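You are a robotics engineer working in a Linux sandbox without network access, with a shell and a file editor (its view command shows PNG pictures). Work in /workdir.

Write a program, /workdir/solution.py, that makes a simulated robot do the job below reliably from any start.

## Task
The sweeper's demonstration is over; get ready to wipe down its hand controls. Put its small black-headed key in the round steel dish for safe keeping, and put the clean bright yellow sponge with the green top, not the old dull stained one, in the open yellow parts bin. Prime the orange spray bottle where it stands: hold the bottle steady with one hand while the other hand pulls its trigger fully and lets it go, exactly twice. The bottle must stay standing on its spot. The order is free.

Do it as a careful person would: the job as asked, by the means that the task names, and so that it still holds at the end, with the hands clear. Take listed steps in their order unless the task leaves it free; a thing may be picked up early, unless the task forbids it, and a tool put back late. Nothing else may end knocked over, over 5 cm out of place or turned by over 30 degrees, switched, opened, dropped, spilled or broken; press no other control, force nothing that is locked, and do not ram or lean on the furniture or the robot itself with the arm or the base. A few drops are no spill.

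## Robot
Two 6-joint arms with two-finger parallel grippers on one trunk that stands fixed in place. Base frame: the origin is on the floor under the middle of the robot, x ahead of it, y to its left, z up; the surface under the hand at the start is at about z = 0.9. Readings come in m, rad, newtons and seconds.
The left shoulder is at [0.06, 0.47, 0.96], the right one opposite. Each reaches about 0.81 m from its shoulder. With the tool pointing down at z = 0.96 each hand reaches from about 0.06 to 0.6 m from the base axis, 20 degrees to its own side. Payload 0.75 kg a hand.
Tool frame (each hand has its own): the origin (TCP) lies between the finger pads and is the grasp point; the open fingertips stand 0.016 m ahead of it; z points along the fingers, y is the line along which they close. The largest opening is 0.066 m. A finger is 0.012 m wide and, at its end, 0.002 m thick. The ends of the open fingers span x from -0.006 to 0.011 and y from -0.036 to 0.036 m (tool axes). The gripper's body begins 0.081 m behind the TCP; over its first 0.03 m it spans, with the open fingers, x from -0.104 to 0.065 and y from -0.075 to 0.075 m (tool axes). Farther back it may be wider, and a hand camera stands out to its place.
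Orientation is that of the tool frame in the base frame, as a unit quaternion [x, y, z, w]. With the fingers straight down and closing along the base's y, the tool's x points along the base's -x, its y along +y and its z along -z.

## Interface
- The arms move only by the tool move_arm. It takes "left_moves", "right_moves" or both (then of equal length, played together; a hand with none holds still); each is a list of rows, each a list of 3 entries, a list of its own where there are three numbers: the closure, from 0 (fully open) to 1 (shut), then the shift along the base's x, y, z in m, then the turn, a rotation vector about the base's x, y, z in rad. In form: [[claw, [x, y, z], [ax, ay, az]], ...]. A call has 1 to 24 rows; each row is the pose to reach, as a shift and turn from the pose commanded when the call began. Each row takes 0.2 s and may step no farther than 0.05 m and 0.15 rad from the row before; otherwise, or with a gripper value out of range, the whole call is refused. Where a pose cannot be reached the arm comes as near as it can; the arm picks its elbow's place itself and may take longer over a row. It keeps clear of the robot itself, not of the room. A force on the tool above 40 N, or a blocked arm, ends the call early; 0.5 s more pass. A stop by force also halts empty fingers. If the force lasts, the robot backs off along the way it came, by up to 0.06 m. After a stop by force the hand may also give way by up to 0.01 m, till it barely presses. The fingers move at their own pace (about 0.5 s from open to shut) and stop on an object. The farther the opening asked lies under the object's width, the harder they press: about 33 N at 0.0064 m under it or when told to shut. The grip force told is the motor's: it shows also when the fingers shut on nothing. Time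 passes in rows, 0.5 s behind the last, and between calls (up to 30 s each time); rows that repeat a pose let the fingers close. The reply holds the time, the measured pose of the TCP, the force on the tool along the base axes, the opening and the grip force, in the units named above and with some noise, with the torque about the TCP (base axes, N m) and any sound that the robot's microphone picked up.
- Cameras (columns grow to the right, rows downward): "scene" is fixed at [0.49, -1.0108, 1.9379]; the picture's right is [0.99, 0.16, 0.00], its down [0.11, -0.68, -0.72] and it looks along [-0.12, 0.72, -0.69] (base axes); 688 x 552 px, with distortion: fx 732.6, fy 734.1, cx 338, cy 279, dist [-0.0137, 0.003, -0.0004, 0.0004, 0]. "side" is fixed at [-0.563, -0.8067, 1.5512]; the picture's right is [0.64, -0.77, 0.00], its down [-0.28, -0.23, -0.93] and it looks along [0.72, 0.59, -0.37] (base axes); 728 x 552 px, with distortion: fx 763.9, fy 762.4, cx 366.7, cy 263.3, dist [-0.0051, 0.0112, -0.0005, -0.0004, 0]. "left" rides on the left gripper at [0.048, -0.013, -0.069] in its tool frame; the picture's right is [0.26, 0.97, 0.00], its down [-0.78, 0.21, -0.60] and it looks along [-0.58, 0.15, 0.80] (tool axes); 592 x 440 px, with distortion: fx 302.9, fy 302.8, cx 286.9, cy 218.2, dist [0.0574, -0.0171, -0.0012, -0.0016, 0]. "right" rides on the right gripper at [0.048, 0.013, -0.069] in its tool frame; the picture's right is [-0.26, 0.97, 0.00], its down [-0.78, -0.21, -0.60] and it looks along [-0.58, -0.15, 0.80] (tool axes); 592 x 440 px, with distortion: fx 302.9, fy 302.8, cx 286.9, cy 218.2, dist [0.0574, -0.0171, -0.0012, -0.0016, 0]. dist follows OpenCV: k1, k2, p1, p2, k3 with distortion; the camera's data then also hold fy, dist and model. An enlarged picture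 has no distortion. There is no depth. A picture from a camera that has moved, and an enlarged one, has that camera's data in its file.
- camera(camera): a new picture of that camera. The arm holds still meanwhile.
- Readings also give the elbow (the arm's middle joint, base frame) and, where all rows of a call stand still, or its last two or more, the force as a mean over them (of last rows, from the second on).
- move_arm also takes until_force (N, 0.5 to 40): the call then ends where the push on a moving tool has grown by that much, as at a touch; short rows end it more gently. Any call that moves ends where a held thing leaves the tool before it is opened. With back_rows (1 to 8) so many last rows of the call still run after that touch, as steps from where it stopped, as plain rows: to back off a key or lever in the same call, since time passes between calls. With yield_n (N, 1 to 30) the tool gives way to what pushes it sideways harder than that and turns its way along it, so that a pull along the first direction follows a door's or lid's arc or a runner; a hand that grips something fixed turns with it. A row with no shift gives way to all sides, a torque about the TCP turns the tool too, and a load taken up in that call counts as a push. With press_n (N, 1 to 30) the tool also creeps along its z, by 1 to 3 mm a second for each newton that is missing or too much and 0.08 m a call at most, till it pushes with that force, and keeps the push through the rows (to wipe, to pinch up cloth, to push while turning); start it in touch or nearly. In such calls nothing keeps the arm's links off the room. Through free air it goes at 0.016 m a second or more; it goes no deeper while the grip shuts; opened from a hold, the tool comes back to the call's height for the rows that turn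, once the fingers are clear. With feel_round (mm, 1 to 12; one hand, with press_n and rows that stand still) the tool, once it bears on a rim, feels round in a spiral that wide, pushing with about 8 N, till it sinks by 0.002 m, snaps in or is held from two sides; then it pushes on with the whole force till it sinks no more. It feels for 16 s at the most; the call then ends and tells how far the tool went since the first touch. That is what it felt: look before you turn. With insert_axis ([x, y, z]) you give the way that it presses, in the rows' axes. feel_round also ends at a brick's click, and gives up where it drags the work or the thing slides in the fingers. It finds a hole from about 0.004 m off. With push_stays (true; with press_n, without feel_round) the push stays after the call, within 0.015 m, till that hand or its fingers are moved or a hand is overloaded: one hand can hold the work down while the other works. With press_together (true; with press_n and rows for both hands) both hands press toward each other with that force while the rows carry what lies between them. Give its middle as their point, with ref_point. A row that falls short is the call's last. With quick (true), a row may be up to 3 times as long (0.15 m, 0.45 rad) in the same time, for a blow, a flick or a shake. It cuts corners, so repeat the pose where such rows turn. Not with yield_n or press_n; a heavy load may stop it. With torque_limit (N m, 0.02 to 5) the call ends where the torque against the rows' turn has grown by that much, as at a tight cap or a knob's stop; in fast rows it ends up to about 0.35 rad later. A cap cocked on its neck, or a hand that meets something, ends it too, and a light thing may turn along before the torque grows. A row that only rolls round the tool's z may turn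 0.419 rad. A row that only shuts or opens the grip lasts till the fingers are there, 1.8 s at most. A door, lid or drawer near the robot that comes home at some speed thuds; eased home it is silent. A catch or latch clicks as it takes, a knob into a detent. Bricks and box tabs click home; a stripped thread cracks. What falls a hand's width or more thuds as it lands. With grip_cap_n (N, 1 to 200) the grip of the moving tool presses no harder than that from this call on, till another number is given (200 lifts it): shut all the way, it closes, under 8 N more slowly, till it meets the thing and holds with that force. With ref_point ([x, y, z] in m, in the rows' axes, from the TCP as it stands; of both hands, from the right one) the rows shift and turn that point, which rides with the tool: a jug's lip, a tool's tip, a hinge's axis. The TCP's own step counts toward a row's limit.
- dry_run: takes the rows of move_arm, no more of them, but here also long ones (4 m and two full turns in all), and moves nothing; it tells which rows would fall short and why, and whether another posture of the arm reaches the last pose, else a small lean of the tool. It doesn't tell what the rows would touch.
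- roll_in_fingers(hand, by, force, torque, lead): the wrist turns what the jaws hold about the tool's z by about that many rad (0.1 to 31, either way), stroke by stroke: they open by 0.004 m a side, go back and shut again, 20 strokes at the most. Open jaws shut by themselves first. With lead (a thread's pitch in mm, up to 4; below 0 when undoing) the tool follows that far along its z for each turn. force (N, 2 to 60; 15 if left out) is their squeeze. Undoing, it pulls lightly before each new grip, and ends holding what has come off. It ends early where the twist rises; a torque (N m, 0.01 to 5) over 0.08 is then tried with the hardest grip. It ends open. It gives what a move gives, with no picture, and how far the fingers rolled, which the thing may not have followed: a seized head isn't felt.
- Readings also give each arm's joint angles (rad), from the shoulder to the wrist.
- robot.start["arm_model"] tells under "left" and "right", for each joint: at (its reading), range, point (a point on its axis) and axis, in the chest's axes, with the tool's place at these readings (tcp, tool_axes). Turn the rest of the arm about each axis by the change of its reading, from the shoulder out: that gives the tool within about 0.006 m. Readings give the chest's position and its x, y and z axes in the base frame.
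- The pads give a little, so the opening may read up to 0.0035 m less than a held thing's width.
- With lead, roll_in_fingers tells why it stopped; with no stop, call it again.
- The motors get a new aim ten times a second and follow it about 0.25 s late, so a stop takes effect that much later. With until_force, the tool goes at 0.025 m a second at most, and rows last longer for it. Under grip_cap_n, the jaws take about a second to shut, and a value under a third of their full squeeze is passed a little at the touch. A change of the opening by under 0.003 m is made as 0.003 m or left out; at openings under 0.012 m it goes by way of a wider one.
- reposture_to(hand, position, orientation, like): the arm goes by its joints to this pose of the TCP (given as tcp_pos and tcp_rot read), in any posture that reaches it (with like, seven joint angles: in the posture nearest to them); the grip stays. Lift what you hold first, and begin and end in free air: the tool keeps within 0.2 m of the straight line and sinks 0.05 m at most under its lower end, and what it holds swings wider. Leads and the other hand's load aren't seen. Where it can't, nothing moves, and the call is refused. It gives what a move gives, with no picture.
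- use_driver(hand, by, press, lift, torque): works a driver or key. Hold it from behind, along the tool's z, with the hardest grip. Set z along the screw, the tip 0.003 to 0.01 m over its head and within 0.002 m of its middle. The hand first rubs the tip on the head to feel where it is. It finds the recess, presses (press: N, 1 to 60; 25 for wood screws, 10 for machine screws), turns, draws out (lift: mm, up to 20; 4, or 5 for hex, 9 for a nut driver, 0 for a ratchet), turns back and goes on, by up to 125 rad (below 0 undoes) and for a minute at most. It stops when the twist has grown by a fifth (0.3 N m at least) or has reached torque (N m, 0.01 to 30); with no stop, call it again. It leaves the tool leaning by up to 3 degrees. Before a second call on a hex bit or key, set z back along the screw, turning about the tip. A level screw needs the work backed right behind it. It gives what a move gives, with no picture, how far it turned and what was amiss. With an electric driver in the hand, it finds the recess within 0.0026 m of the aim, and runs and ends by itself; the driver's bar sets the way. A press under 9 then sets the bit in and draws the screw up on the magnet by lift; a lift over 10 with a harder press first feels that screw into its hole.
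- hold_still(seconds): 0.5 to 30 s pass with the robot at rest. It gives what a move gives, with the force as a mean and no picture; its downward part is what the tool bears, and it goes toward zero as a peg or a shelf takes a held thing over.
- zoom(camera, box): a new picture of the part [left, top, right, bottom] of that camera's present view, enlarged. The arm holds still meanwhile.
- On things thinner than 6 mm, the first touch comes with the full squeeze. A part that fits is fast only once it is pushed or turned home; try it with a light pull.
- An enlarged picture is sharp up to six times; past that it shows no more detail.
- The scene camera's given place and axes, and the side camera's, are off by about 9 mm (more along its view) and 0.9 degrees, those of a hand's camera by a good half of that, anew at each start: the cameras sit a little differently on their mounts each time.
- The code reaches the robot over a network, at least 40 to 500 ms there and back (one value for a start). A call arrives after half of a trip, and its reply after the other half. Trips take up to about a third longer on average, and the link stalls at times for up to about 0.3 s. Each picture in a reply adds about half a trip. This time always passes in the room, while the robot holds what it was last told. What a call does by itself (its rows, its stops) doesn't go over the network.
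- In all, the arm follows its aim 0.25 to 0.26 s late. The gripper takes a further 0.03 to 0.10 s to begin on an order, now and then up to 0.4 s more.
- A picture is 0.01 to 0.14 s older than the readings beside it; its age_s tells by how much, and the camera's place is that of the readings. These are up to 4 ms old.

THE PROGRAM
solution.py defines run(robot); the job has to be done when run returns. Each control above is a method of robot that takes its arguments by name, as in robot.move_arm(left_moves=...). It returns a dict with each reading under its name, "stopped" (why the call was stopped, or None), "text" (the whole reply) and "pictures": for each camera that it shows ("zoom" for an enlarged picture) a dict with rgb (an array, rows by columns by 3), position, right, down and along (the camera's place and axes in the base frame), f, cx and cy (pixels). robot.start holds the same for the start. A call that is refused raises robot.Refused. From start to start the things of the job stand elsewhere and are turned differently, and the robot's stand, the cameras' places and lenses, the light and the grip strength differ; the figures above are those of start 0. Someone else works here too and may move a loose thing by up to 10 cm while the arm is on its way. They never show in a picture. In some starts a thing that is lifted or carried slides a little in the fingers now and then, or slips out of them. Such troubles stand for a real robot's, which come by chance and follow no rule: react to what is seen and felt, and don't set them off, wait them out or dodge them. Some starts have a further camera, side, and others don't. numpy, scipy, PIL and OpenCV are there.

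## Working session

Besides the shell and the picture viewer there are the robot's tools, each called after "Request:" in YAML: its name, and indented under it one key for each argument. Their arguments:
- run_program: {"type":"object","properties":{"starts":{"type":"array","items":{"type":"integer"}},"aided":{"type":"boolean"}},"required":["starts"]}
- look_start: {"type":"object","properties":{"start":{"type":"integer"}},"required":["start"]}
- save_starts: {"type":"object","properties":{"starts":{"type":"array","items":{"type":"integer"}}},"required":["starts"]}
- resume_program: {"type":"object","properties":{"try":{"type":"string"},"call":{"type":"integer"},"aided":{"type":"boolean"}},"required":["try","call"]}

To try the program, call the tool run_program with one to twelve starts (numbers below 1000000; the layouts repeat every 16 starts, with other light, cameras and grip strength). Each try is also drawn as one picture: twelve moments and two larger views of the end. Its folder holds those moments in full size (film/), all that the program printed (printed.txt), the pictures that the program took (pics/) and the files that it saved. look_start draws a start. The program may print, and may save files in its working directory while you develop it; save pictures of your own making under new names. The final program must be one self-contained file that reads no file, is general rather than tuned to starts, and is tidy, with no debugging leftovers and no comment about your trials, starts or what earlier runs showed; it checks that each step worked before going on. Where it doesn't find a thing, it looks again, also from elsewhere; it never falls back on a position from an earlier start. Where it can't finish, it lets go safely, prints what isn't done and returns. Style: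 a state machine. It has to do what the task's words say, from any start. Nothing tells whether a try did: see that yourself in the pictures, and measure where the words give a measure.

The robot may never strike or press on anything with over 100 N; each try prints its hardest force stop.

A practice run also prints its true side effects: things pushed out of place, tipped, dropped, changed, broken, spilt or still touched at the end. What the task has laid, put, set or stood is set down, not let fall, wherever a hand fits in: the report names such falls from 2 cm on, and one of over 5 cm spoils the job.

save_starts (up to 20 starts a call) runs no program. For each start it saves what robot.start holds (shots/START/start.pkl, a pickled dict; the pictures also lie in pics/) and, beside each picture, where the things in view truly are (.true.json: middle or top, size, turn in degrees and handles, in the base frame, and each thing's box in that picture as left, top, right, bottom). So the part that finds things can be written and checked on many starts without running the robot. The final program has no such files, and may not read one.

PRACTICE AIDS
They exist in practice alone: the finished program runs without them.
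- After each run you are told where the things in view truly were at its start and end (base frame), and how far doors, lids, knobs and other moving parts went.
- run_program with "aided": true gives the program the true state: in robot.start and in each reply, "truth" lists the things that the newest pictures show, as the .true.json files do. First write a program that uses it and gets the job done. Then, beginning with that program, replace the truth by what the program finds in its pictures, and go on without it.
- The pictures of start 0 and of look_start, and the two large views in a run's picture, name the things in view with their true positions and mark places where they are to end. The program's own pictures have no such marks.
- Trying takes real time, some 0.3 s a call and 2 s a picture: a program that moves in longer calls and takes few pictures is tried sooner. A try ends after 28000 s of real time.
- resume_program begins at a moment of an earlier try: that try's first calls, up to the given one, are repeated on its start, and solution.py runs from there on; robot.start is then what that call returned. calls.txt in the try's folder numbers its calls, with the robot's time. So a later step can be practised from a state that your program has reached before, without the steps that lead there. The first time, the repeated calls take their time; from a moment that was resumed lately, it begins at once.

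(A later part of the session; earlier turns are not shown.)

```bash
cd /workdir && ls runs | tail -12 && wc -l src/*.py && cat runs/028_start6/trace.txt | cut -c1-220 | head -150
```

```text
026_start0
026_start1
026_start2
026_start27
026_start3
026_start31
027_start3
027_start31
027_start6
028_start15
028_start31
028_start6
  193 src/10_geometry.py
   98 src/20_robot.py
  414 src/30_vision.py
   54 src/40_things.py
   53 src/50_atlas.py
  270 src/60_hand.py
  259 src/70_rig.py
  294 src/80_errands.py
  153 src/85_priming.py
  168 src/90_job.py
 1956 total
== SURVEY NoneType at call 0, 0 s
     bottle NEW 0.92 1.00 371 [0.0 0.0 0.0|0.0 0.0 0.0] at 0.448 0.034 177 chi [0]
     bin NEW 0.94 0.78 655 [0.0 -0.0 0.0|0.0 0.0 0.0] at 0.496 -0.366 5 chi [0]
     dish NEW 0.88 1.00 233 [0.0 0.0 0.0|0.0 0.0 0.0] at 0.555 0.178 0 chi [1]
     sponge NEW 0.98 1.00 315 [0.0 -0.0 0.0|0.0 0.0 0.0] at 0.428 -0.149 154 chi [1]
     dish 0.99 0.99 336 [17.6 27.8 -2.3|0.2 -0.1 -0.5] at 0.577 0.201 0 chi [2]
     bottle 0.98 1.00 635 [0.8 0.3 -1.4|0.1 -0.1 -1.1] at 0.473 0.041 175 chi [0]
     (sponge? 0.07 0.50 53 in sight 0.50)
     bin 0.93 0.75 595 [-2.6 6.6 -1.2|0.1 -0.0 0.3] at 0.506 -0.353 4 chi [0]
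     other bottle NEW 0.90 0.89 254 [0.0 -0.0 0.0|0.0 0.0 0.0] at 0.720 -0.464 -179 chi [0]
== CALIBRATE NoneType at call 0, 0 s
  #1 l 2 rows tcp [0.3   0.469 1.158] w 29.9 g 0 F 2 q [-0.   -0.34  1.59 -0.    1.9  -0.  ]  
  #2 camera left
  #3 l 2 rows tcp [0.3   0.47  1.158] w 66.0 g 0 F 2 q [-0.   -0.34  1.59  0.    1.9  -0.  ]  
  #4 camera left
     mount support 1.00
  #5 r 2 rows tcp [ 0.3   -0.47   1.158] w 29.9 g 0 F 1 q [ 0.   -0.34  1.58 -0.    1.9  -0.  ]  
  #6 camera right
  #7 r 2 rows tcp [ 0.3   -0.47   1.159] w 66.0 g 0 F 2 q [ 0.   -0.34  1.58 -0.    1.9  -0.  ]  
  #8 camera right
     mount support 0.99
     bin 0.84 0.76 915 [-2.4 3.1 2.5|-1.9 -0.3 3.0] at 0.505 -0.356 7 chi [2]
     other bottle 0.73 0.76 256 [-4.7 4.1 1.4|0.1 -0.1 4.3] at 0.718 -0.461 -169 chi [0]
== CHOOSE NoneType at call 8, 9 s
== FIND KeyErrand at call 8, 9 s
     plan left cost 0.41 own 0.32 clear [50.] q [-0.39  0.2   1.22 -0.32  1.3  -1.43] 0.0s
  #9 l 13 rows tcp [0.496 0.226 1.11 ] w 66.0 g 0 F 22 q [-0.39  0.21  1.22 -0.31  1.3  -1.44]  
  #10 camera scene
     bin 0.91 0.77 625 [0.4 -0.5 0.3|0.0 -0.1 -0.2] at 0.509 -0.357 4 chi [0]
     bottle 0.94 1.00 379 [-1.3 0.4 -0.9|-0.0 0.2 0.1] at 0.472 0.042 176 chi [0]
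     sponge 0.97 1.00 314 [0.4 -0.3 1.5|-0.0 0.0 -0.1] at 0.437 -0.135 154 chi [1]
     dish 0.85 1.00 226 [-0.5 -0.3 2.1|0.2 0.2 -0.6] at 0.569 0.187 -0 chi [0]
  #11 camera left
     dish 0.95 1.00 536 [-0.2 -6.2 10.6|-0.6 -0.7 -0.4] at 0.570 0.181 -0 chi [0]
  #12 camera left
     inside False
  #13 camera scene
     bin 0.93 0.77 635 [0.2 -0.3 -0.2|0.0 -0.0 -0.1] at 0.510 -0.358 4 chi [0]
     bottle 0.94 1.00 375 [-0.6 -0.1 -0.7|-0.0 0.2 0.1] at 0.474 0.041 176 chi [0]
     sponge 0.98 1.00 316 [0.2 -0.2 1.0|-0.0 -0.0 0.0] at 0.437 -0.135 154 chi [1]
     dish 0.84 1.00 224 [-0.3 -0.2 1.8|0.2 0.1 -0.4] at 0.570 0.187 -0 chi [0]
  #14 zoom scene
     key NEW 0.87 1.00 274 [0.0 0.0 -0.0|0.0 0.0 0.0] at 0.468 0.166 -90 chi [0]
     plan left cost 0.19 own 0.14 clear [50.] q [-0.58  0.41  1.18 -0.16  1.47 -0.98] 0.0s
  #15 l 7 rows tcp [0.454 0.174 1.014] w 66.0 g 0 F 25 q [-0.57  0.4   1.17 -0.17  1.47 -0.98]  
  #16 camera scene
     bin 0.93 0.77 635 [0.3 -0.2 -0.1|0.0 -0.0 -0.0] at 0.510 -0.358 4 chi [0]
     bottle 0.94 1.00 375 [-0.4 -0.1 -0.5|-0.0 0.2 0.3] at 0.474 0.040 176 chi [0]
     sponge 0.98 1.00 316 [0.1 -0.1 0.6|-0.0 -0.0 0.0] at 0.438 -0.135 154 chi [0]
     dish 0.93 1.00 247 [-0.3 0.3 1.3|0.2 0.2 -0.1] at 0.570 0.187 -0 chi [0]
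     key 0.82 1.00 75 [-0.2 -0.7 0.0|-0.0 -0.0 -1.1] at 0.468 0.165 -91 chi [0]
  #17 camera left
     key 0.97 1.00 228 [2.9 -3.1 -4.9|-0.2 -0.2 2.6] at 0.471 0.162 -88 chi [2]
     dish 0.97 0.72 445 [-2.3 -2.0 -0.4|0.0 -0.0 0.5] at 0.566 0.184 -0 chi [0]
     plan none
== MAKE_ROOM KeyErrand at call 17, 20 s
  #18 camera left
     plan left cost 2.88 own 1.53 clear [ 9.  9. 16.] q [-0.76  0.32  1.59  0.5   0.81  2.09] 0.2s
  #19 l 2 rows tcp [0.454 0.173 1.015] w 36.1 g 0 F 2 q [-0.58  0.41  1.17 -0.17  1.47 -0.97]  
  #20 l 18 rows tcp [0.479 0.178 0.977] w 36.1 g 0 F 24 q [-0.66  0.36  1.38  0.16  1.14  0.6 ]  
  #21 camera scene
     bin 0.92 0.77 630 [0.2 -0.1 -0.4|0.0 -0.1 -0.1] at 0.509 -0.358 4 chi [0]
     bottle 0.95 1.00 379 [-0.2 -0.2 -0.5|-0.0 0.2 0.4] at 0.473 0.040 176 chi [0]
     sponge 0.98 1.00 318 [0.2 -0.1 0.5|-0.0 -0.0 0.1] at 0.436 -0.136 154 chi [1]
     dish 0.91 0.95 231 [0.7 0.1 0.9|0.2 0.2 0.3] at 0.568 0.186 -0 chi [0]
     key 0.94 1.00 74 [-1.9 0.2 0.1|0.0 0.0 -2.3] at 0.467 0.165 -92 chi [0]
  #22 l 17 rows tcp [0.487 0.157 0.966] w 36.1 g 0 F 22 q [-0.76  0.32  1.57  0.46  0.81  2.1 ]  
  #23 camera scene
     bin 0.91 0.77 625 [0.2 -0.2 -0.3|0.0 -0.0 0.0] at 0.509 -0.358 4 chi [0]
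     bottle 0.94 1.00 375 [-0.1 -0.2 -0.4|-0.0 0.1 0.1] at 0.473 0.039 176 chi [0]
     sponge 0.98 1.00 318 [0.1 -0.1 0.5|-0.0 -0.0 0.0] at 0.437 -0.136 154 chi [1]
     dish 0.83 0.93 208 [0.8 -0.2 0.9|0.2 0.1 0.4] at 0.568 0.186 0 chi [0]
     key 0.83 0.65 46 [-2.1 -0.7 0.0|-0.0 0.0 -0.8] at 0.466 0.164 -91 chi [0]
  #24 camera left
     dish 0.92 0.34 485 [-0.9 -2.1 -0.1|-0.0 0.0 0.4] at 0.567 0.183 0 chi [0]
     key 0.96 1.00 269 [1.2 1.3 -0.0|0.1 0.0 -0.2] at 0.469 0.166 -90 chi [0]
  #25 l 2 rows tcp [0.487 0.157 0.966] w 14.1 g 0 F 11 q [-0.76  0.32  1.57  0.47  0.81  2.1 ]  
  #26 l 3 rows tcp [0.484 0.15  0.944] w 13.9 g 0 F 11 q [-0.77  0.36  1.58  0.49  0.79  2.08]  
  #27 l 1 rows tcp [0.488 0.157 0.934] w 13.9 g 0 F 11 q [-0.76  0.38  1.59  0.5   0.78  2.08]  
     settle miss (tool) [-1.   1.7 -1.1]
  #28 l 5 rows tcp [0.487 0.158 0.916] w 14.1 g 1 F 21 q [-0.76  0.41  1.59  0.5   0.79  2.07]  
  #29 l 13 rows tcp [0.428 0.159 0.916] w 14.1 g 0 F 19 q [-0.86  0.29  1.78  0.57  0.77  1.92]  
  #30 l 4 rows tcp [0.426 0.157 0.942] w 14.1 g 0 F 17 q [-0.86  0.23  1.79  0.56  0.77  1.92]  
  #31 l 2 rows tcp [0.426 0.157 0.943] w 66.0 g 0 F 17 q [-0.86  0.22  1.79  0.56  0.77  1.92]  
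  #32 l 2 rows tcp [0.425 0.157 0.975] w 66.0 g 0 F 15 q [-0.86  0.16  1.79  0.56  0.76  1.92]  
== CHOOSE KeyErrand at call 32, 50 s
== FIND KeyErrand at call 32, 50 s
     plan left cost 0.36 own 0.27 clear [50.] q [-0.64  0.2   1.23  0.32  1.29  1.42] 0.0s
  #33 l 10 rows tcp [0.492 0.218 1.116] w 66.0 g 0 F 23 q [-0.65  0.19  1.23  0.33  1.28  1.4 ]  
  #34 camera scene
     bin 0.92 0.77 630 [0.1 -0.1 -0.5|0.0 -0.1 -0.0] at 0.509 -0.358 4 chi [0]
     bottle 0.94 1.00 375 [-0.2 -0.2 -0.4|-0.0 0.2 -0.0] at 0.473 0.039 176 chi [0]
     sponge 0.98 1.00 320 [0.1 -0.1 0.4|-0.0 -0.0 0.1] at 0.437 -0.136 154 chi [1]
     dish 0.91 1.00 245 [21.7 6.5 0.8|0.1 0.1 0.2] at 0.589 0.192 -0 chi [29]
  #35 camera left
     bottle 0.96 0.53 570 [5.0 -4.2 -2.1|0.4 -0.0 -1.4] at 0.478 0.035 175 chi [1]
     dish 0.93 0.98 496 [18.1 10.4 4.7|0.2 -0.3 0.3] at 0.586 0.196 0 chi [42, 1]
     (sponge? 0.74 0.29 76 in sight 0.28)
     bin 0.78 0.30 205 [0.7 -2.5 -1.6|0.1 -0.0 0.3] at 0.509 -0.361 5 chi [0]
  #36 camera left
     inside False
  #37 camera scene
     bin 0.91 0.77 625 [0.1 -0.1 -0.6|0.0 -0.0 0.0] at 0.509 -0.359 5 chi [0]
     bottle 0.95 1.00 375 [-0.5 -0.1 -0.4|-0.0 0.2 0.2] at 0.472 0.038 176 chi [0]
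     sponge 0.98 1.00 320 [0.2 -0.0 0.3|-0.0 -0.1 0.0] at 0.436 -0.137 154 chi [1]
     dish 0.92 1.00 249 [1.4 -3.1 0.8|0.1 0.1 -0.5] at 0.587 0.191 -0 chi [0]
  #38 zoom scene
  #39 camera side
     dish 0.99 1.00 342 [2.9 1.0 1.8|-0.0 -0.1 -0.3] at 0.589 0.194 -0 chi [0]
     bottle 0.83 0.48 265 [1.5 -8.5 -0.3|0.0 0.0 -1.0] at 0.475 0.030 175 chi [1]
     (sponge? 0.08 0.51 62 in sight 0.50)
     bin 0.92 0.64 501 [-2.2 3.8 -0.7|0.1 0.0 0.4] at 0.507 -0.355 5 chi [0]
     other bottle 0.89 0.62 179 [1.6 -2.6 -0.1|0.0 0.0 0.7] at 0.721 -0.466 -168 chi [0]
  #40 zoom side
     plan left cost 0.24 own 0.17 clear [50.] q [-0.68 -0.02  1.08  0.17  1.77  1.65] 0.0s
  #41 l 6 rows tcp [0.377 0.259 1.227] w 66.0 g 0 F 11 q [-0.67 -0.02  1.06  0.17  1.76  1.64]  
  #42 camera scene
     bin 0.91 0.77 625 [0.2 -0.1 -0.5|-0.0 -0.0 0.0] at 0.509 -0.359 5 chi [0]
     bottle 0.94 1.00 371 [-0.8 0.3 -0.3|-0.0 0.1 -0.2] at 0.472 0.038 176 chi [0]
     sponge 0.98 1.00 318 [0.1 -0.1 0.3|-0.0 -0.0 -0.0] at 0.436 -0.137 154 chi [0]
     dish 0.91 1.00 247 [0.1 -2.4 0.7|0.1 0.1 -0.1] at 0.588 0.191 -0 chi [0]
  #43 camera left
     bottle 0.79 0.35 171 [1.2 -0.6 0.3|0.0 -0.0 0.8] at 0.475 0.037 177 chi [0]
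     dish 0.92 0.67 250 [-1.2 -2.4 1.7|-0.1 -0.1 -0.1] at 0.587 0.190 0 chi [1]
     sponge 0.98 0.72 156 [1.1 -1.3 -1.0|0.2 -0.0 -0.2] at 0.437 -0.138 154 chi [0]
     bin 0.90 0.39 255 [-5.5 -2.3 0.0|0.0 0.1 177.0] at 0.503 -0.361 -178 chi [4]
  #44 zoom left
     key NEW 0.87 1.00 234 [0.0 0.0 -0.0|0.0 0.0 0.0] at 0.414 0.160 -88 chi [0]
     plan left cost 0.21 own 0.15 clear [45.] q [-0.8   0.28  1.39  0.16  1.4   0.95] 0.0s
  #45 l 9 rows tcp [0.399 0.162 1.01 ] w 66.0 g 0 F 8 q [-0.81  0.27  1.39  0.17  1.38  0.92]  
  #46 camera scene
     bin 0.91 0.77 625 [0.2 -0.1 -0.5|-0.0 -0.0 0.1] at 0.509 -0.359 5 chi [0]
     bottle 0.94 0.93 350 [-0.8 0.2 -0.2|-0.0 0.1 -0.2] at 0.472 0.038 176 chi [0]
     sponge 0.98 1.00 318 [-0.2 -0.0 0.3|-0.0 -0.0 -0.0] at 0.436 -0.137 154 chi [1]
     dish 0.91 1.00 247 [0.7 -1.8 0.6|0.1 0.1 -0.4] at 0.588 0.191 0 chi [0]
     key 0.71 0.53 39 [-0.2 1.9 0.0|-0.0 0.0 0.0] at 0.414 0.162 -88 chi [0]
  #47 camera left
     key 0.96 1.00 218 [-0.9 5.2 -0.2|0.0 0.0 1.1] at 0.413 0.165 -87 chi [1]
     bottle 0.89 0.06 245 [1.9 -2.8 -0.2|-0.0 0.1 -0.1] at 0.475 0.035 176 chi [1]
     dish 0.97 0.30 290 [-3.1 -0.4 0.1|-0.0 0.0 -0.5] at 0.584 0.192 -0 chi [1]
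     (sponge? 0.31 0.66 139 in sight 0.72)
     plan left cost 0.11 own 0.00 clear [33. 41. 50.] q [-0.72  0.44  1.44  0.    1.27 -2.33] 0.0s
== PICK KeyErrand at call 47, 66 s
  #48 l 2 rows tcp [0.399 0.162 1.007] w 44.0 g 0 F 8 q [-0.81  0.27  1.4   0.17  1.38  0.92]  
  #49 l 13 rows tcp [0.391 0.175 1.096] w 44.0 g 0 F 9 q [-0.79  0.08  1.4   0.14  1.35  0.1 ]  
  #50 camera scene
     bin 0.90 0.77 615 [0.2 -0.1 -0.6|0.0 -0.0 0.1] at 0.509 -0.359 5 chi [0]
     bottle 0.95 1.00 375 [-1.0 0.5 -0.4|0.0 0.1 -0.1] at 0.472 0.038 176 chi [0]
     sponge 0.98 1.00 320 [-0.1 -0.1 0.2|-0.0 -0.1 0.1] at 0.436 -0.137 154 chi [0]
     dish 0.93 1.00 252 [1.0 -1.6 0.6|0.1 0.1 -0.3] at 0.587 0.191 0 chi [0]
```

```bash
cd /workdir && cat src/60_hand.py src/70_rig.py
```

```text
# ---------------------------------------------------------------- moving the hands

SAG = np.array([0.0, 0.5, 0.1, 0.0, 0.0, 0.0])      # in dead bands
ARM_ERROR = np.array([1.2 * DEG] * 3 + [2.8 * DEG] * 3 + [4 * MM] * 3)
ARM_DRIFT = np.array([0.2 * DEG] * 3 + [0.35 * DEG] * 3 + [3.5 * MM] * 3)
LIFT = -np.eye(6)[1]
LEG = 18                # rows to a call
ROUTE_MARGIN = 0.035
CLUTTER_HEIGHT = 0.03
FINGER_ALLOWANCE = 0.006


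class Setback(Exception):
    """A step did not work out."""


class Slip(Setback):
    """A move ended early because the robot felt something leave the fingers."""


class OutOfSight(Setback):
    """No camera shows a thing where it should be."""


def crowding(clearance, margin):
    """The cost of less clearance than is wished for."""
    return 4 * np.maximum(1 - clearance / margin, 0) ** 2


class Hand:
    """One arm. It is steered by where it is believed to be, not by where it is read to be."""

    def __init__(self, side, rig):
        self.side, self.rig, self.atlas = side, rig, rig.atlas
        self.atlas.put(side, np.zeros(9), ARM_ERROR)
        self.reading = self.width = self.squeeze = None
        self.opening = FULL_OPENING         # as last ordered
        self.play = np.zeros(6)             # where each joint's order lies in its dead band, from -0.5 to 0.5
        self.mount_fix = np.eye(4)          # from the given place of its camera to the true one
        self.load = []                      # what it holds, as a solid in the tool frame

    def note(self, reply):
        reading = np.delete(reply[f'{self.side}_joint angles'], 2) * JOINT_SIGNS[self.side]
        if self.reading is not None:
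            self.atlas.loosen(self.side, ARM_DRIFT * np.sqrt(np.linalg.norm(reading - self.reading)))
        self.reading = reading
        self.width, self.squeeze = reply[f'{self.side}_gripper_width'], reply[f'{self.side}_grip_force']

    @property
    def joints(self):
        return self.reading + self.atlas[self.side][:6]

    @property
    def pose(self):
        return self.frames(self.joints)[0]

    def frames(self, joints):
        return [shifted(pose, self.atlas[self.side][6:]) for pose in forward(self.side, joints)]

    def joints_for(self, pose):
        return solve(self.side, shifted(pose, -self.atlas[self.side][6:]))

    def above(self, pose, height):
        """The pose lifted by the shoulder alone, which is in reach whenever the pose is."""
        radius = np.linalg.norm((pose[..., :3, 3] - SHOULDER[self.side])[..., :2], axis=-1, keepdims=True)
        return self.frames(self.joints_for(pose) + LIFT * height / radius)[0]

    def slopes(self):
        return np.hstack([joint_motions(self.side, self.joints), np.eye(6)[:, :3]])

    def correction(self):
        """Turns the given frame of a picture from this hand into the believed one."""
        return self.pose @ self.mount_fix @ inverse(forward(self.side, self.reading)[0])

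    def solid(self):
        tool, forearm = self.frames(self.joints)
        return posed(tool, fingers(self.width) + HAND_BODY + self.load) + posed(forearm, FOREARM_BODY)

    # Planning

    def clearance(self, joints, opening=FULL_OPENING, touching=(), floor=-1.0):
        """How far the arm stays from the things and from the other arm at each of these joint positions.

        The fingers and their load may touch the things named, and come down to the floor, a height over the table.
        """
        tool, forearm = self.frames(joints)
        body = np.concatenate([carry(tool, HAND_SKIN), carry(forearm, FOREARM_SKIN)], 1)
        tips = carry(tool, np.vstack([finger_skin(opening)] + [skin([part], 0.01) for part in self.load]))
        return np.minimum.reduce([self.rig.distance(body, self), body[..., 2].min(1) - TABLE_Z - CLUTTER_HEIGHT,
                                  self.rig.distance(tips, self, touching) + FINGER_ALLOWANCE,
                                  tips[..., 2].min(1) - TABLE_Z - floor])

    def wrist_turn(self, poses):
        """The cost of turning the wrist from here to each pose."""
        return 0.1 * abs(self.joints_for(poses) - self.joints)[..., 3:].sum(-1)

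    def ranked(self, stages, costs, margin, count=1, **conditions):
        """The best candidates as (cost, index); each stage holds a tool pose for every candidate."""
        joints = self.joints_for(np.array(stages))
        costs = costs + awkwardness(joints).max(0)
        feasible = (spare(joints).min(0) > 0.02) & (np.ptp(joints, axis=0).max(-1) < 1.5) & np.isfinite(costs)
        order = [index for index in np.argsort(costs) if feasible[index]]
        found = []
        for first in range(0, len(order), 30):
            chunk = order[first:first + 30]
            if len(found) >= count and costs[chunk[0]] > found[count - 1][0]:
                break
            clear = np.min([self.clearance(stage[chunk], **conditions) for stage in joints], 0)
            found += [(costs[k] + crowding(c, margin), k) for k, c in zip(chunk, clear) if c > margin / 4]
            found.sort()
        return found[:count]

    def choose(self, stages, costs, margin, **conditions):
        for _, index in self.ranked(stages, costs, margin, **conditions):
            return index
        raise Setback(f'the {self.side} hand finds no room to work')

    def paced(self, waypoints):
        """Joint positions from here through the waypoints, a row apart."""
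        path = [self.joints]
        for goal in waypoints:
            if abs(goal - path[-1]).max() > 0:
                poses = self.frames(np.linspace(path[-1], goal, 11))[0]
                shift = np.linalg.norm(np.diff(poses[:, :3, 3], axis=0), axis=1).max()
                swing = np.linalg.norm(turn_vector(poses[1:, :3, :3] @ inverse(poses[:-1])[:, :3, :3]), axis=1).max()
                rows = int(max(10 * shift / 0.03, 10 * swing / 0.11, abs(goal - path[-1]).max() / 0.12)) + 1
                path.extend(np.linspace(path[-1], goal, rows + 1)[1:])

    def escapes(self, joints):
        """Joint positions by way of which to leave these ones or come to them, as (cost, joints)."""
        ways = [(lift, joints + lift * LIFT) for lift in (0, 0.07, 0.15, 0.28, 0.5)]
        ways += [(0.4, joints + 0.1 * LIFT + swing * np.eye(6)[0]) for swing in (-0.15, 0.15)]
        back = self.joints_for(backed(self.frames(joints)[0], 0.05))
        return ways + [(0.3, back)] * bool(spare(back) > 0 and abs(back - joints).max() < 0.6)

    def route(self, goal):
        """The shortest of several routes to the joint positions that keeps clear of everything."""
        ends = itertools.product(self.escapes(self.joints), self.escapes(goal), ([], [REST]))
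        routes = [(out + back + 2 * len(via), [first, *via, last, goal]) for (out, first), (back, last), via in ends]
        least_lack, best = 0.012, None
        for _, waypoints in sorted(routes, key=lambda route: route[0]):
            path = self.paced(waypoints)
            clear = self.clearance(path, self.width, floor=0.02)
            tcp = self.frames(path)[0][:, :3, 3]
            near_ends = np.minimum(*[clear[k] + 0.25 * np.linalg.norm(tcp - tcp[k], axis=1) for k in (0, -1)])
            lack = (np.minimum(near_ends - 2 * MM, ROUTE_MARGIN) - clear).max()
            if lack < least_lack:
                least_lack, best = lack, path
            if lack <= 0:
                break
        if best is None:
            raise Setback(f'the {self.side} hand has no clear route')
        return best[1:]

    def line(self, poses, pace):
        """The joint positions along straight lines through the poses, a pace apart."""
        steps = [self.pose]
        for pose in poses:
            start, way = steps[-1], gap(steps[-1], pose)
            rows = int(max(np.linalg.norm(way[:3]) / pace, np.linalg.norm(way[3:]) / (6 * pace))) + 1
            steps += [moved(start, way * k / rows) for k in range(1, rows + 1)]
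        path = self.joints_for(np.array(steps))
        if spare(path).min() < -0.2 or abs(np.diff(path, axis=0)).max() > 1:
            raise Setback(f'the {self.side} hand cannot reach its goal')
        return path[1:]

    # Moving

    def follow(self, path, opening=None):
        """Passes through the joint positions, a row for each, changing the opening evenly on the way."""
        path = np.array(path) - self.atlas[self.side][:6]
        openings = np.linspace(self.opening, self.opening if opening is None else opening, len(path) + 1)[1:]
        for first in range(0, len(path), LEG):
            self.send(path[first:first + LEG], openings[first:first + LEG])

    def dead_band(self, joints):
        """How far each joint's order may change before the joint follows; the shoulder's grows with its load."""
        weight_at = backed(forward(self.side, joints)[0], 0.12)[:3, 3] - SHOULDER[self.side]
        return np.array([0.005, 0.083 * np.linalg.norm(weight_at[:2]), 0.017, 0.005, 0.005, 0.005])

    def order_for(self, joints, play):
        return joints + (play - SAG) * self.dead_band(joints)

    def send(self, path, openings):
        """One call. Each order leads its joint by half the dead band, in the way that the joint is to turn."""
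        play, anchor, driven, rows = self.play, self.reading, np.zeros(6, bool), []
        order = self.order_for(self.reading, play)
        start = forward(self.side, order)[0]
        for joints, opening in zip(path, openings):
            moving = abs(joints - anchor) > 0.0012
            play = np.where(moving, np.sign(joints - anchor) / 2, play)
            anchor, driven, goal = np.where(moving, joints, anchor), driven | moving, self.order_for(joints, play)
            step = gap(forward(self.side, order)[0], forward(self.side, goal)[0])
            count = int(max(np.linalg.norm(step[:3]) / 0.047, np.linalg.norm(step[3:]) / 0.14)) + 1
            for order in np.linspace(order, goal, count + 1)[1:]:
                change = gap(start, forward(self.side, order)[0])
                rows.append([closure(opening), change[:3].tolist(), change[3:].tolist()])
        self.opening = openings[-1]
        self.play_rows(rows[:24])
        creep = (self.reading - path[-1]) / self.dead_band(self.reading)
        self.play = np.where(driven, play, np.clip(play - creep, -0.5, 0.5))

    def play_rows(self, rows, **options):
        stopped = self.rig.call('move_arm', **{f'{self.side}_moves': rows}, **options)['stopped']
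        if stopped:
            self.play = SAG
            raise (Slip if 'left the tool' in stopped else Setback)(f'the {self.side} hand was {stopped}')

    def go(self, joints):
        """Takes a clear route to the joint positions, and checks after each leg that nothing has been moved."""
        path = self.route(joints)
        for leg in np.array_split(path, len(path) // LEG + 1) if len(path) else ():
            self.follow(leg)
            self.rig.glance()

    def travel(self, pose):
        self.go(self.joints_for(pose))

    def rest(self):
        if abs(self.joints - REST).max() > 0.2:
            self.go(REST)

    def slide(self, *poses, pace=0.012, opening=None):
        self.follow(self.line(poses, pace), opening)

    def settle(self, pose, tolerance=2 * MM, pace=0.012, tries=5):
        """Slides to the pose and corrects what the soft joints leave over."""
        for _ in range(tries):
            miss = gap(np.eye(4), inverse(self.pose) @ pose)
            aside = np.linalg.norm(miss[:2])
            if aside > 7 * MM or abs(miss[2]) > 2 * tolerance or np.linalg.norm(miss[3:]) > 3 * DEG:
                self.slide(pose, pace=pace)
            elif aside > tolerance:
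                self.nudge(miss)
            else:
                break

    def nudge(self, miss):
        """A small step in the tool's axes, by the waist and the wrist alone, which have the least friction."""
        free, weights = [0, 3, 4, 5], np.array([1, 1, 0.3, 0.03, 0.03, 0.03])
        slopes = np.array([gap(np.eye(4), inverse(self.pose) @ self.frames(self.joints + MM * step)[0]) / MM
                           for step in np.eye(6)[free]])
        joints = self.joints
        joints[free] += np.linalg.lstsq((slopes * weights).T, miss * weights, rcond=None)[0]
        self.follow([joints])

    def descend(self, pose, tolerance=1.2 * MM):
        """Slides down to the pose, and again if the joints' friction holds the hand above it."""
        for _ in range(3):
            if self.pose[2, 3] > pose[2, 3] + tolerance:
                self.slide(shifted(pose, -1.5 * MM * UP), pace=0.004)

    def rise(self, height, pace=0.02):
        if height > 0:
            goal = self.joints_for(self.above(self.pose, height))
            self.follow(np.linspace(self.joints, goal, int(height / pace) + 2)[1:])

    def grip(self, opening, force=200):
        """Opens or shuts the fingers where the hand stands, with that force at the most."""
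        self.opening = opening
        for _ in range(3):
            with suppress(Slip):
                return self.play_rows([[closure(opening), [0, 0, 0], [0, 0, 0]]] * 2, grip_cap_n=force)


def closure(opening):
    return float(np.clip(1 - opening / FULL_OPENING, 0, 1))


# ---------------------------------------------------------------- the robot and what it knows of the room

CAMERA_ERROR = np.array([10 * MM] * 3 + [0.7 * DEG] * 3)
PICTURE_ERROR = np.array([0.6 * MM] * 3 + [0.2 * DEG] * 3)
SHAPE_ERROR = np.array([0.5 * MM, 0.5 * MM, 0.7 * DEG, 0.7 * MM, 0.5 * DEG, 0.5 * DEG])
CAMERA_AT = np.array([0.048, 0.0, -0.069])
CAMERA_CLEAR_RAY = np.array([-np.sin(21 * DEG), 0.0, np.cos(21 * DEG)])
MOVING_RANGE = 0.16
LOOKOUTS = ((0.45, 0.35), (0.42, 0.15), (0.45, -0.02), (0.62, 0.1), (0.62, 0.35))


def own_motions(pose):
    """Small shifts of a frame and turns about its origin, as columns of a shift and a turn about the origin."""
    return np.hstack([np.eye(6)[:, :3], turns_about([pose[:3, 3]] * 3, np.eye(3))])


def lookouts(hand):
    """Places on the table for a hand to look at, from its own side inwards."""
    return np.array(LOOKOUTS) * [1, np.sign(SHOULDER[hand.side][1])]


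class Rig:
    """The hands, the cameras, and the map of the things."""

    def __init__(self, robot):
        self.robot, self.atlas, self.clicks = robot, Atlas(), 0
        self.shapes = {}        # of the things that are mapped
        self.vouched = set()    # those that a hand's camera has seen at their present places
        self.hands = {side: Hand(side, self) for side in SHOULDER}
        self.fixed_cameras = [camera for camera in robot.start['pictures'] if camera not in self.hands]
        for camera in self.fixed_cameras:
            self.atlas.put(camera, np.zeros(6), CAMERA_ERROR)
        for hand in self.hands.values():
            hand.note(robot.start)

    def call(self, control, **arguments):
        try:
            reply = getattr(self.robot, control)(**arguments)
        except self.robot.Refused as refusal:
            raise Setback(f'{control} was refused ({refusal})')
        for hand in self.hands.values():
            if f'{hand.side}_joint angles' in reply:
                hand.note(reply)
        self.clicks += str(reply.get('heard')).count('click')
        return reply

    def take_clicks(self):
        """How many clicks were heard since this was last asked."""
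        clicks, self.clicks = self.clicks, 0
        return clicks

    def picture(self, camera):
        return self.call('camera', camera=camera)['pictures'][camera]

    def view(self, camera, picture=None, past_load=True):
        view = View(picture or self.picture(camera), camera)
        self.aim(view)
        for hand in self.hands.values():
            if camera == hand.side:
                view.block(posed(hand.pose, fingers(hand.width) + (hand.load if past_load else [])))
            else:
                view.block(hand.solid(), rim=3)
        return view

    def aim(self, view):
        """Puts the view's camera where it is believed to be."""
        if view.camera in self.hands:
            hand = self.hands[view.camera]
            view.pose, view.slopes = hand.correction() @ view.given, hand.slopes()
        else:
            view.pose, view.slopes = moved(view.given, self.atlas[view.camera]), own_motions(view.given)
        view.doubt = self.atlas.doubt({view.camera: view.slopes})

    def relative_slopes(self, view, name):
        motion = motion_at(standing(self.atlas[name])[:3, 3])
        return {name: np.eye(6)[:, :3], view.camera: -motion @ view.slopes}

    def learn(self, view, name, sighting):
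        """Adds a sighting to the map, unless it disagrees with it; a convincing one is then entered anew."""
        shape, origin = sighting.shape, standing(sighting.spot)[:3, 3]
        shake = motion_at(origin) @ own_motions(view.pose) * PICTURE_ERROR
        stretch = motion_at(origin)[:, :3] @ (origin - view.pose[:3, 3]) * 0.01
        blur = np.linalg.inv(np.eye(6) + sighting.information @ (
            shake @ shake.T + np.outer(stretch, stretch) + np.diag(SHAPE_ERROR ** 2)))
        for limit in (40, np.inf) if convincing(sighting) else (25,):
            if limit == np.inf or self.shapes.get(name) is not shape:
                self.shapes[name] = shape
                self.atlas.put(name, sighting.spot[:3], (0.1, 0.1, 1.0))
                self.vouched.discard(name)
            miss = sighting.spot - np.append(self.atlas[name], np.zeros(3))
            miss[2] = wrap(miss[2], shape.period) if shape.period else 0
            pull = sighting.information @ miss + sighting.pull
            if self.atlas.update(self.relative_slopes(view, name), blur @ sighting.information, blur @ pull, limit):
                self.aim(view)
                if view.camera in self.hands and convincing(sighting):
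                    self.vouched.add(name)
                return True
        return False

    def forget(self, name):
        self.shapes.pop(name, None)
        self.atlas.forget(name)

    def frame_of(self, name):
        return standing(self.atlas[name])

    def distance(self, points, hand, ignored=()):
        """The least distance of each row of points from the mapped things and from the other arm."""
        solids = [(shape.field, self.frame_of(name)) for name, shape in self.shapes.items()
                  if shape.field and name not in ignored]
        for other in self.hands.values():
            if other is not hand:
                solids += zip(ARM_FIELDS, other.frames(other.joints))
        return np.min([field.nearest(pose, points) for field, pose in solids], 0)

    def refit(self, view, name):
        """Looks for a mapped thing where it is believed to be; also tells how much of it should be in sight."""
        shape, spot = self.shapes[name], self.atlas[name]
        in_sight = view.shows(np.vstack(shape.at(spot)[0])).mean()
        if in_sight < 0.1:
            return None, in_sight
        spread = np.sqrt(np.trace(self.atlas.doubt(self.relative_slopes(view, name))[:2, :2]))
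        return match(view, shape, spot, min(0.01 + 2.5 * spread, 0.06), spot[2]), in_sight

    def closer(self, view, shape, place):
        """An enlarged view of a small thing at the place, or the view itself if it shows enough."""
        middle = np.append(place[:2], TABLE_Z)
        pixels = shape.extent * view.f / view.local(middle)[2]
        if pixels > 60:
            return view
        half = max(2.2 * pixels, 55)
        centre = np.clip(view.project(middle), half, view.size - half)
        window = [int(value) for value in (*(centre - half), *(centre + half))]
        return self.view(view.camera, self.call('zoom', camera=view.camera, box=window)['pictures']['zoom'])

    def seek(self, view, name, anywhere):
        """Searches the view for a thing, anywhere or as far as it may have been moved, and maps it."""
        for shape in THINGS[name]:
            for sighting in search(view, shape)[:3]:
                if not anywhere and np.linalg.norm(sighting.spot[:2] - self.atlas[name][:2]) > MOVING_RANGE:
                    continue
                source = view
                if shape.marker and sighting.score > 0.3:
                    source = self.closer(view, shape, sighting.spot)
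                    sighting = match(source, shape, sighting.spot, shape.extent / 2)
                if convincing(sighting):
                    self.learn(source, name, sighting)
                    self.aim(view)
                    return sighting
        return None

    def study(self, view, wanted=()):
        """Brings the map up to date from a view, the nearest things first. Gives the sightings by their names."""
        def remoteness(name):
            if name not in self.shapes:
                return np.inf
            return np.linalg.norm(view.local(np.append(self.atlas[name][:2], TABLE_Z + self.shapes[name].middle)))

        seen = {}
        for name in sorted(THINGS, key=remoteness):
            sighting, in_sight = self.refit(view, name) if name in self.shapes else (None, 1.0)
            if not (plausible(sighting) and self.learn(view, name, sighting)):
                missed = name in wanted or name in FIXTURES and in_sight > 0.5
                sighting = self.seek(view, name, name in wanted or name not in self.shapes) if missed else None
            if sighting:
                seen[name] = sighting
                if name in FIXTURES:
                    view.block(sum(self.shapes[name].at(self.atlas[name]), []), rim=0)
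        return seen

    def look(self, camera, *wanted):
        return self.study(self.view(camera), wanted)

    def glance(self):
        """Checks with the fixed cameras that nothing has been moved into the way."""
        before = {name: self.atlas[name][:2] for name in FIXTURES if name in self.shapes}
        for camera in self.fixed_cameras:
            seen = self.look(camera)
            if all(convincing(seen.get(name)) for name in FIXTURES[:3]):
                break
        for name, place in before.items():
            if np.linalg.norm(self.atlas[name][:2] - place) > 0.025:
                raise Setback(f'the {name} has been moved')

    def watch(self, hand, name, cameras=(), good=plausible):
        """Looks at a thing that the hand is closing in on; it has to be about where it was."""
        before = inverse(hand.pose) @ self.frame_of(name)
        if not any(good(self.look(camera, name).get(name)) for camera in (hand.side, *cameras)):
            raise OutOfSight(f'the {name} is not to be seen')
        change = gap(before, inverse(hand.pose) @ self.frame_of(name))
        if np.linalg.norm(change[:3]) > 0.03 or np.linalg.norm(change[3:]) > 12 * DEG:
            raise Setback(f'the {name} is not where it was')

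    def clear_ray(self, hand):
        """Where the hand's camera sees best past the fingers and their load, in the tool's axes, and by what
        factor it has to stand farther off than an empty hand."""
        if not hand.load:
            return CAMERA_CLEAR_RAY, 1.0
        view = self.view(hand.side)
        room = distance_transform_edt(np.pad(view.blocked == 0, 1))[1:-1, 1:-1]
        row, column = np.unravel_index(room.argmax(), room.shape)
        ray = hand.pose[:3, :3].T @ view.pose[:3, :3] @ [column - view.centre[0], row - view.centre[1], view.f]
        return ray / np.linalg.norm(ray), np.clip(0.33 * view.f / room.max(), 1.0, 1.25)

    def face(self, hand, target, distance):
        """Takes the hand to where its camera sees a point from about that distance."""
        ray, factor = self.clear_ray(hand)
        ahead = np.arctan2(*(target - SHOULDER[hand.side])[1::-1])
        azimuth, dip, roll, scale = grid(ahead + np.arange(-60, 61, 30) * DEG, np.arange(30, 91, 10) * DEG,
                                         np.arange(-120, 121, 30) * DEG, (1.0, 1.2, 1.5))
        turns = tool_turn(azimuth, dip, roll)
        rays = turns @ ray
        eyes = target - factor * distance * scale[:, None] * rays
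        sight_lines = target + (eyes - target)[:, None] * np.linspace(0.3, 1, 12)[:, None]
        poses = frame(turns, eyes - turns @ CAMERA_AT)
        costs = (2 * (scale - 1) + 2 * (1 + rays[:, 2]) + crowding(self.distance(sight_lines, hand), 0.03)
                 + 0.5 * hand.wrist_turn(poses))
        hand.travel(poses[hand.choose([poses], costs, ROUTE_MARGIN + 0.01, floor=0.02)])

    def visit(self, hand, name):
        """Looks at a mapped thing from close by; tells whether it was seen."""
        for _ in range(2):
            shape, before = self.shapes[name], self.atlas[name]
            self.face(hand, np.append(before[:2], TABLE_Z + shape.middle), 0.14 + 0.9 * shape.extent)
            if name not in self.look(hand.side, name):
                return False
            if np.linalg.norm(self.atlas[name][:2] - before[:2]) < 0.04:
                break
        return True

    def find(self, hand, name, hints=()):
        """Gets a thing before the hand's camera: by the map, by the fixed cameras or by going over the table."""
        if name in self.shapes and self.visit(hand, name):
            return
        for camera in self.fixed_cameras:
            if name in self.look(camera, name) and self.visit(hand, name):
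                return
        for place in [*hints, *lookouts(hand)]:
            self.face(hand, np.append(place, TABLE_Z), 0.42)
            if name in self.look(hand.side, name) and self.visit(hand, name):
                return
        raise Setback(f'the {name} was not found')

    def calibrate(self, hand):
        """Finds out how the hand's camera sits on its mount; tells whether the fingers showed well enough."""
        views, openings = [], []
        for opening in (0.03, FULL_OPENING):
            hand.grip(opening)
            picture = self.picture(hand.side)
            views.append(View(picture, correction=inverse(forward(hand.side, hand.reading)[0])))
            openings.append(hand.width)
        given = views[0].pose
        mount, support = fit_mount(views, openings)
        hand.mount_fix = mount @ inverse(given)
        if support > 0.6:
            self.study(self.view(hand.side, picture))
        return support > 0.6
```

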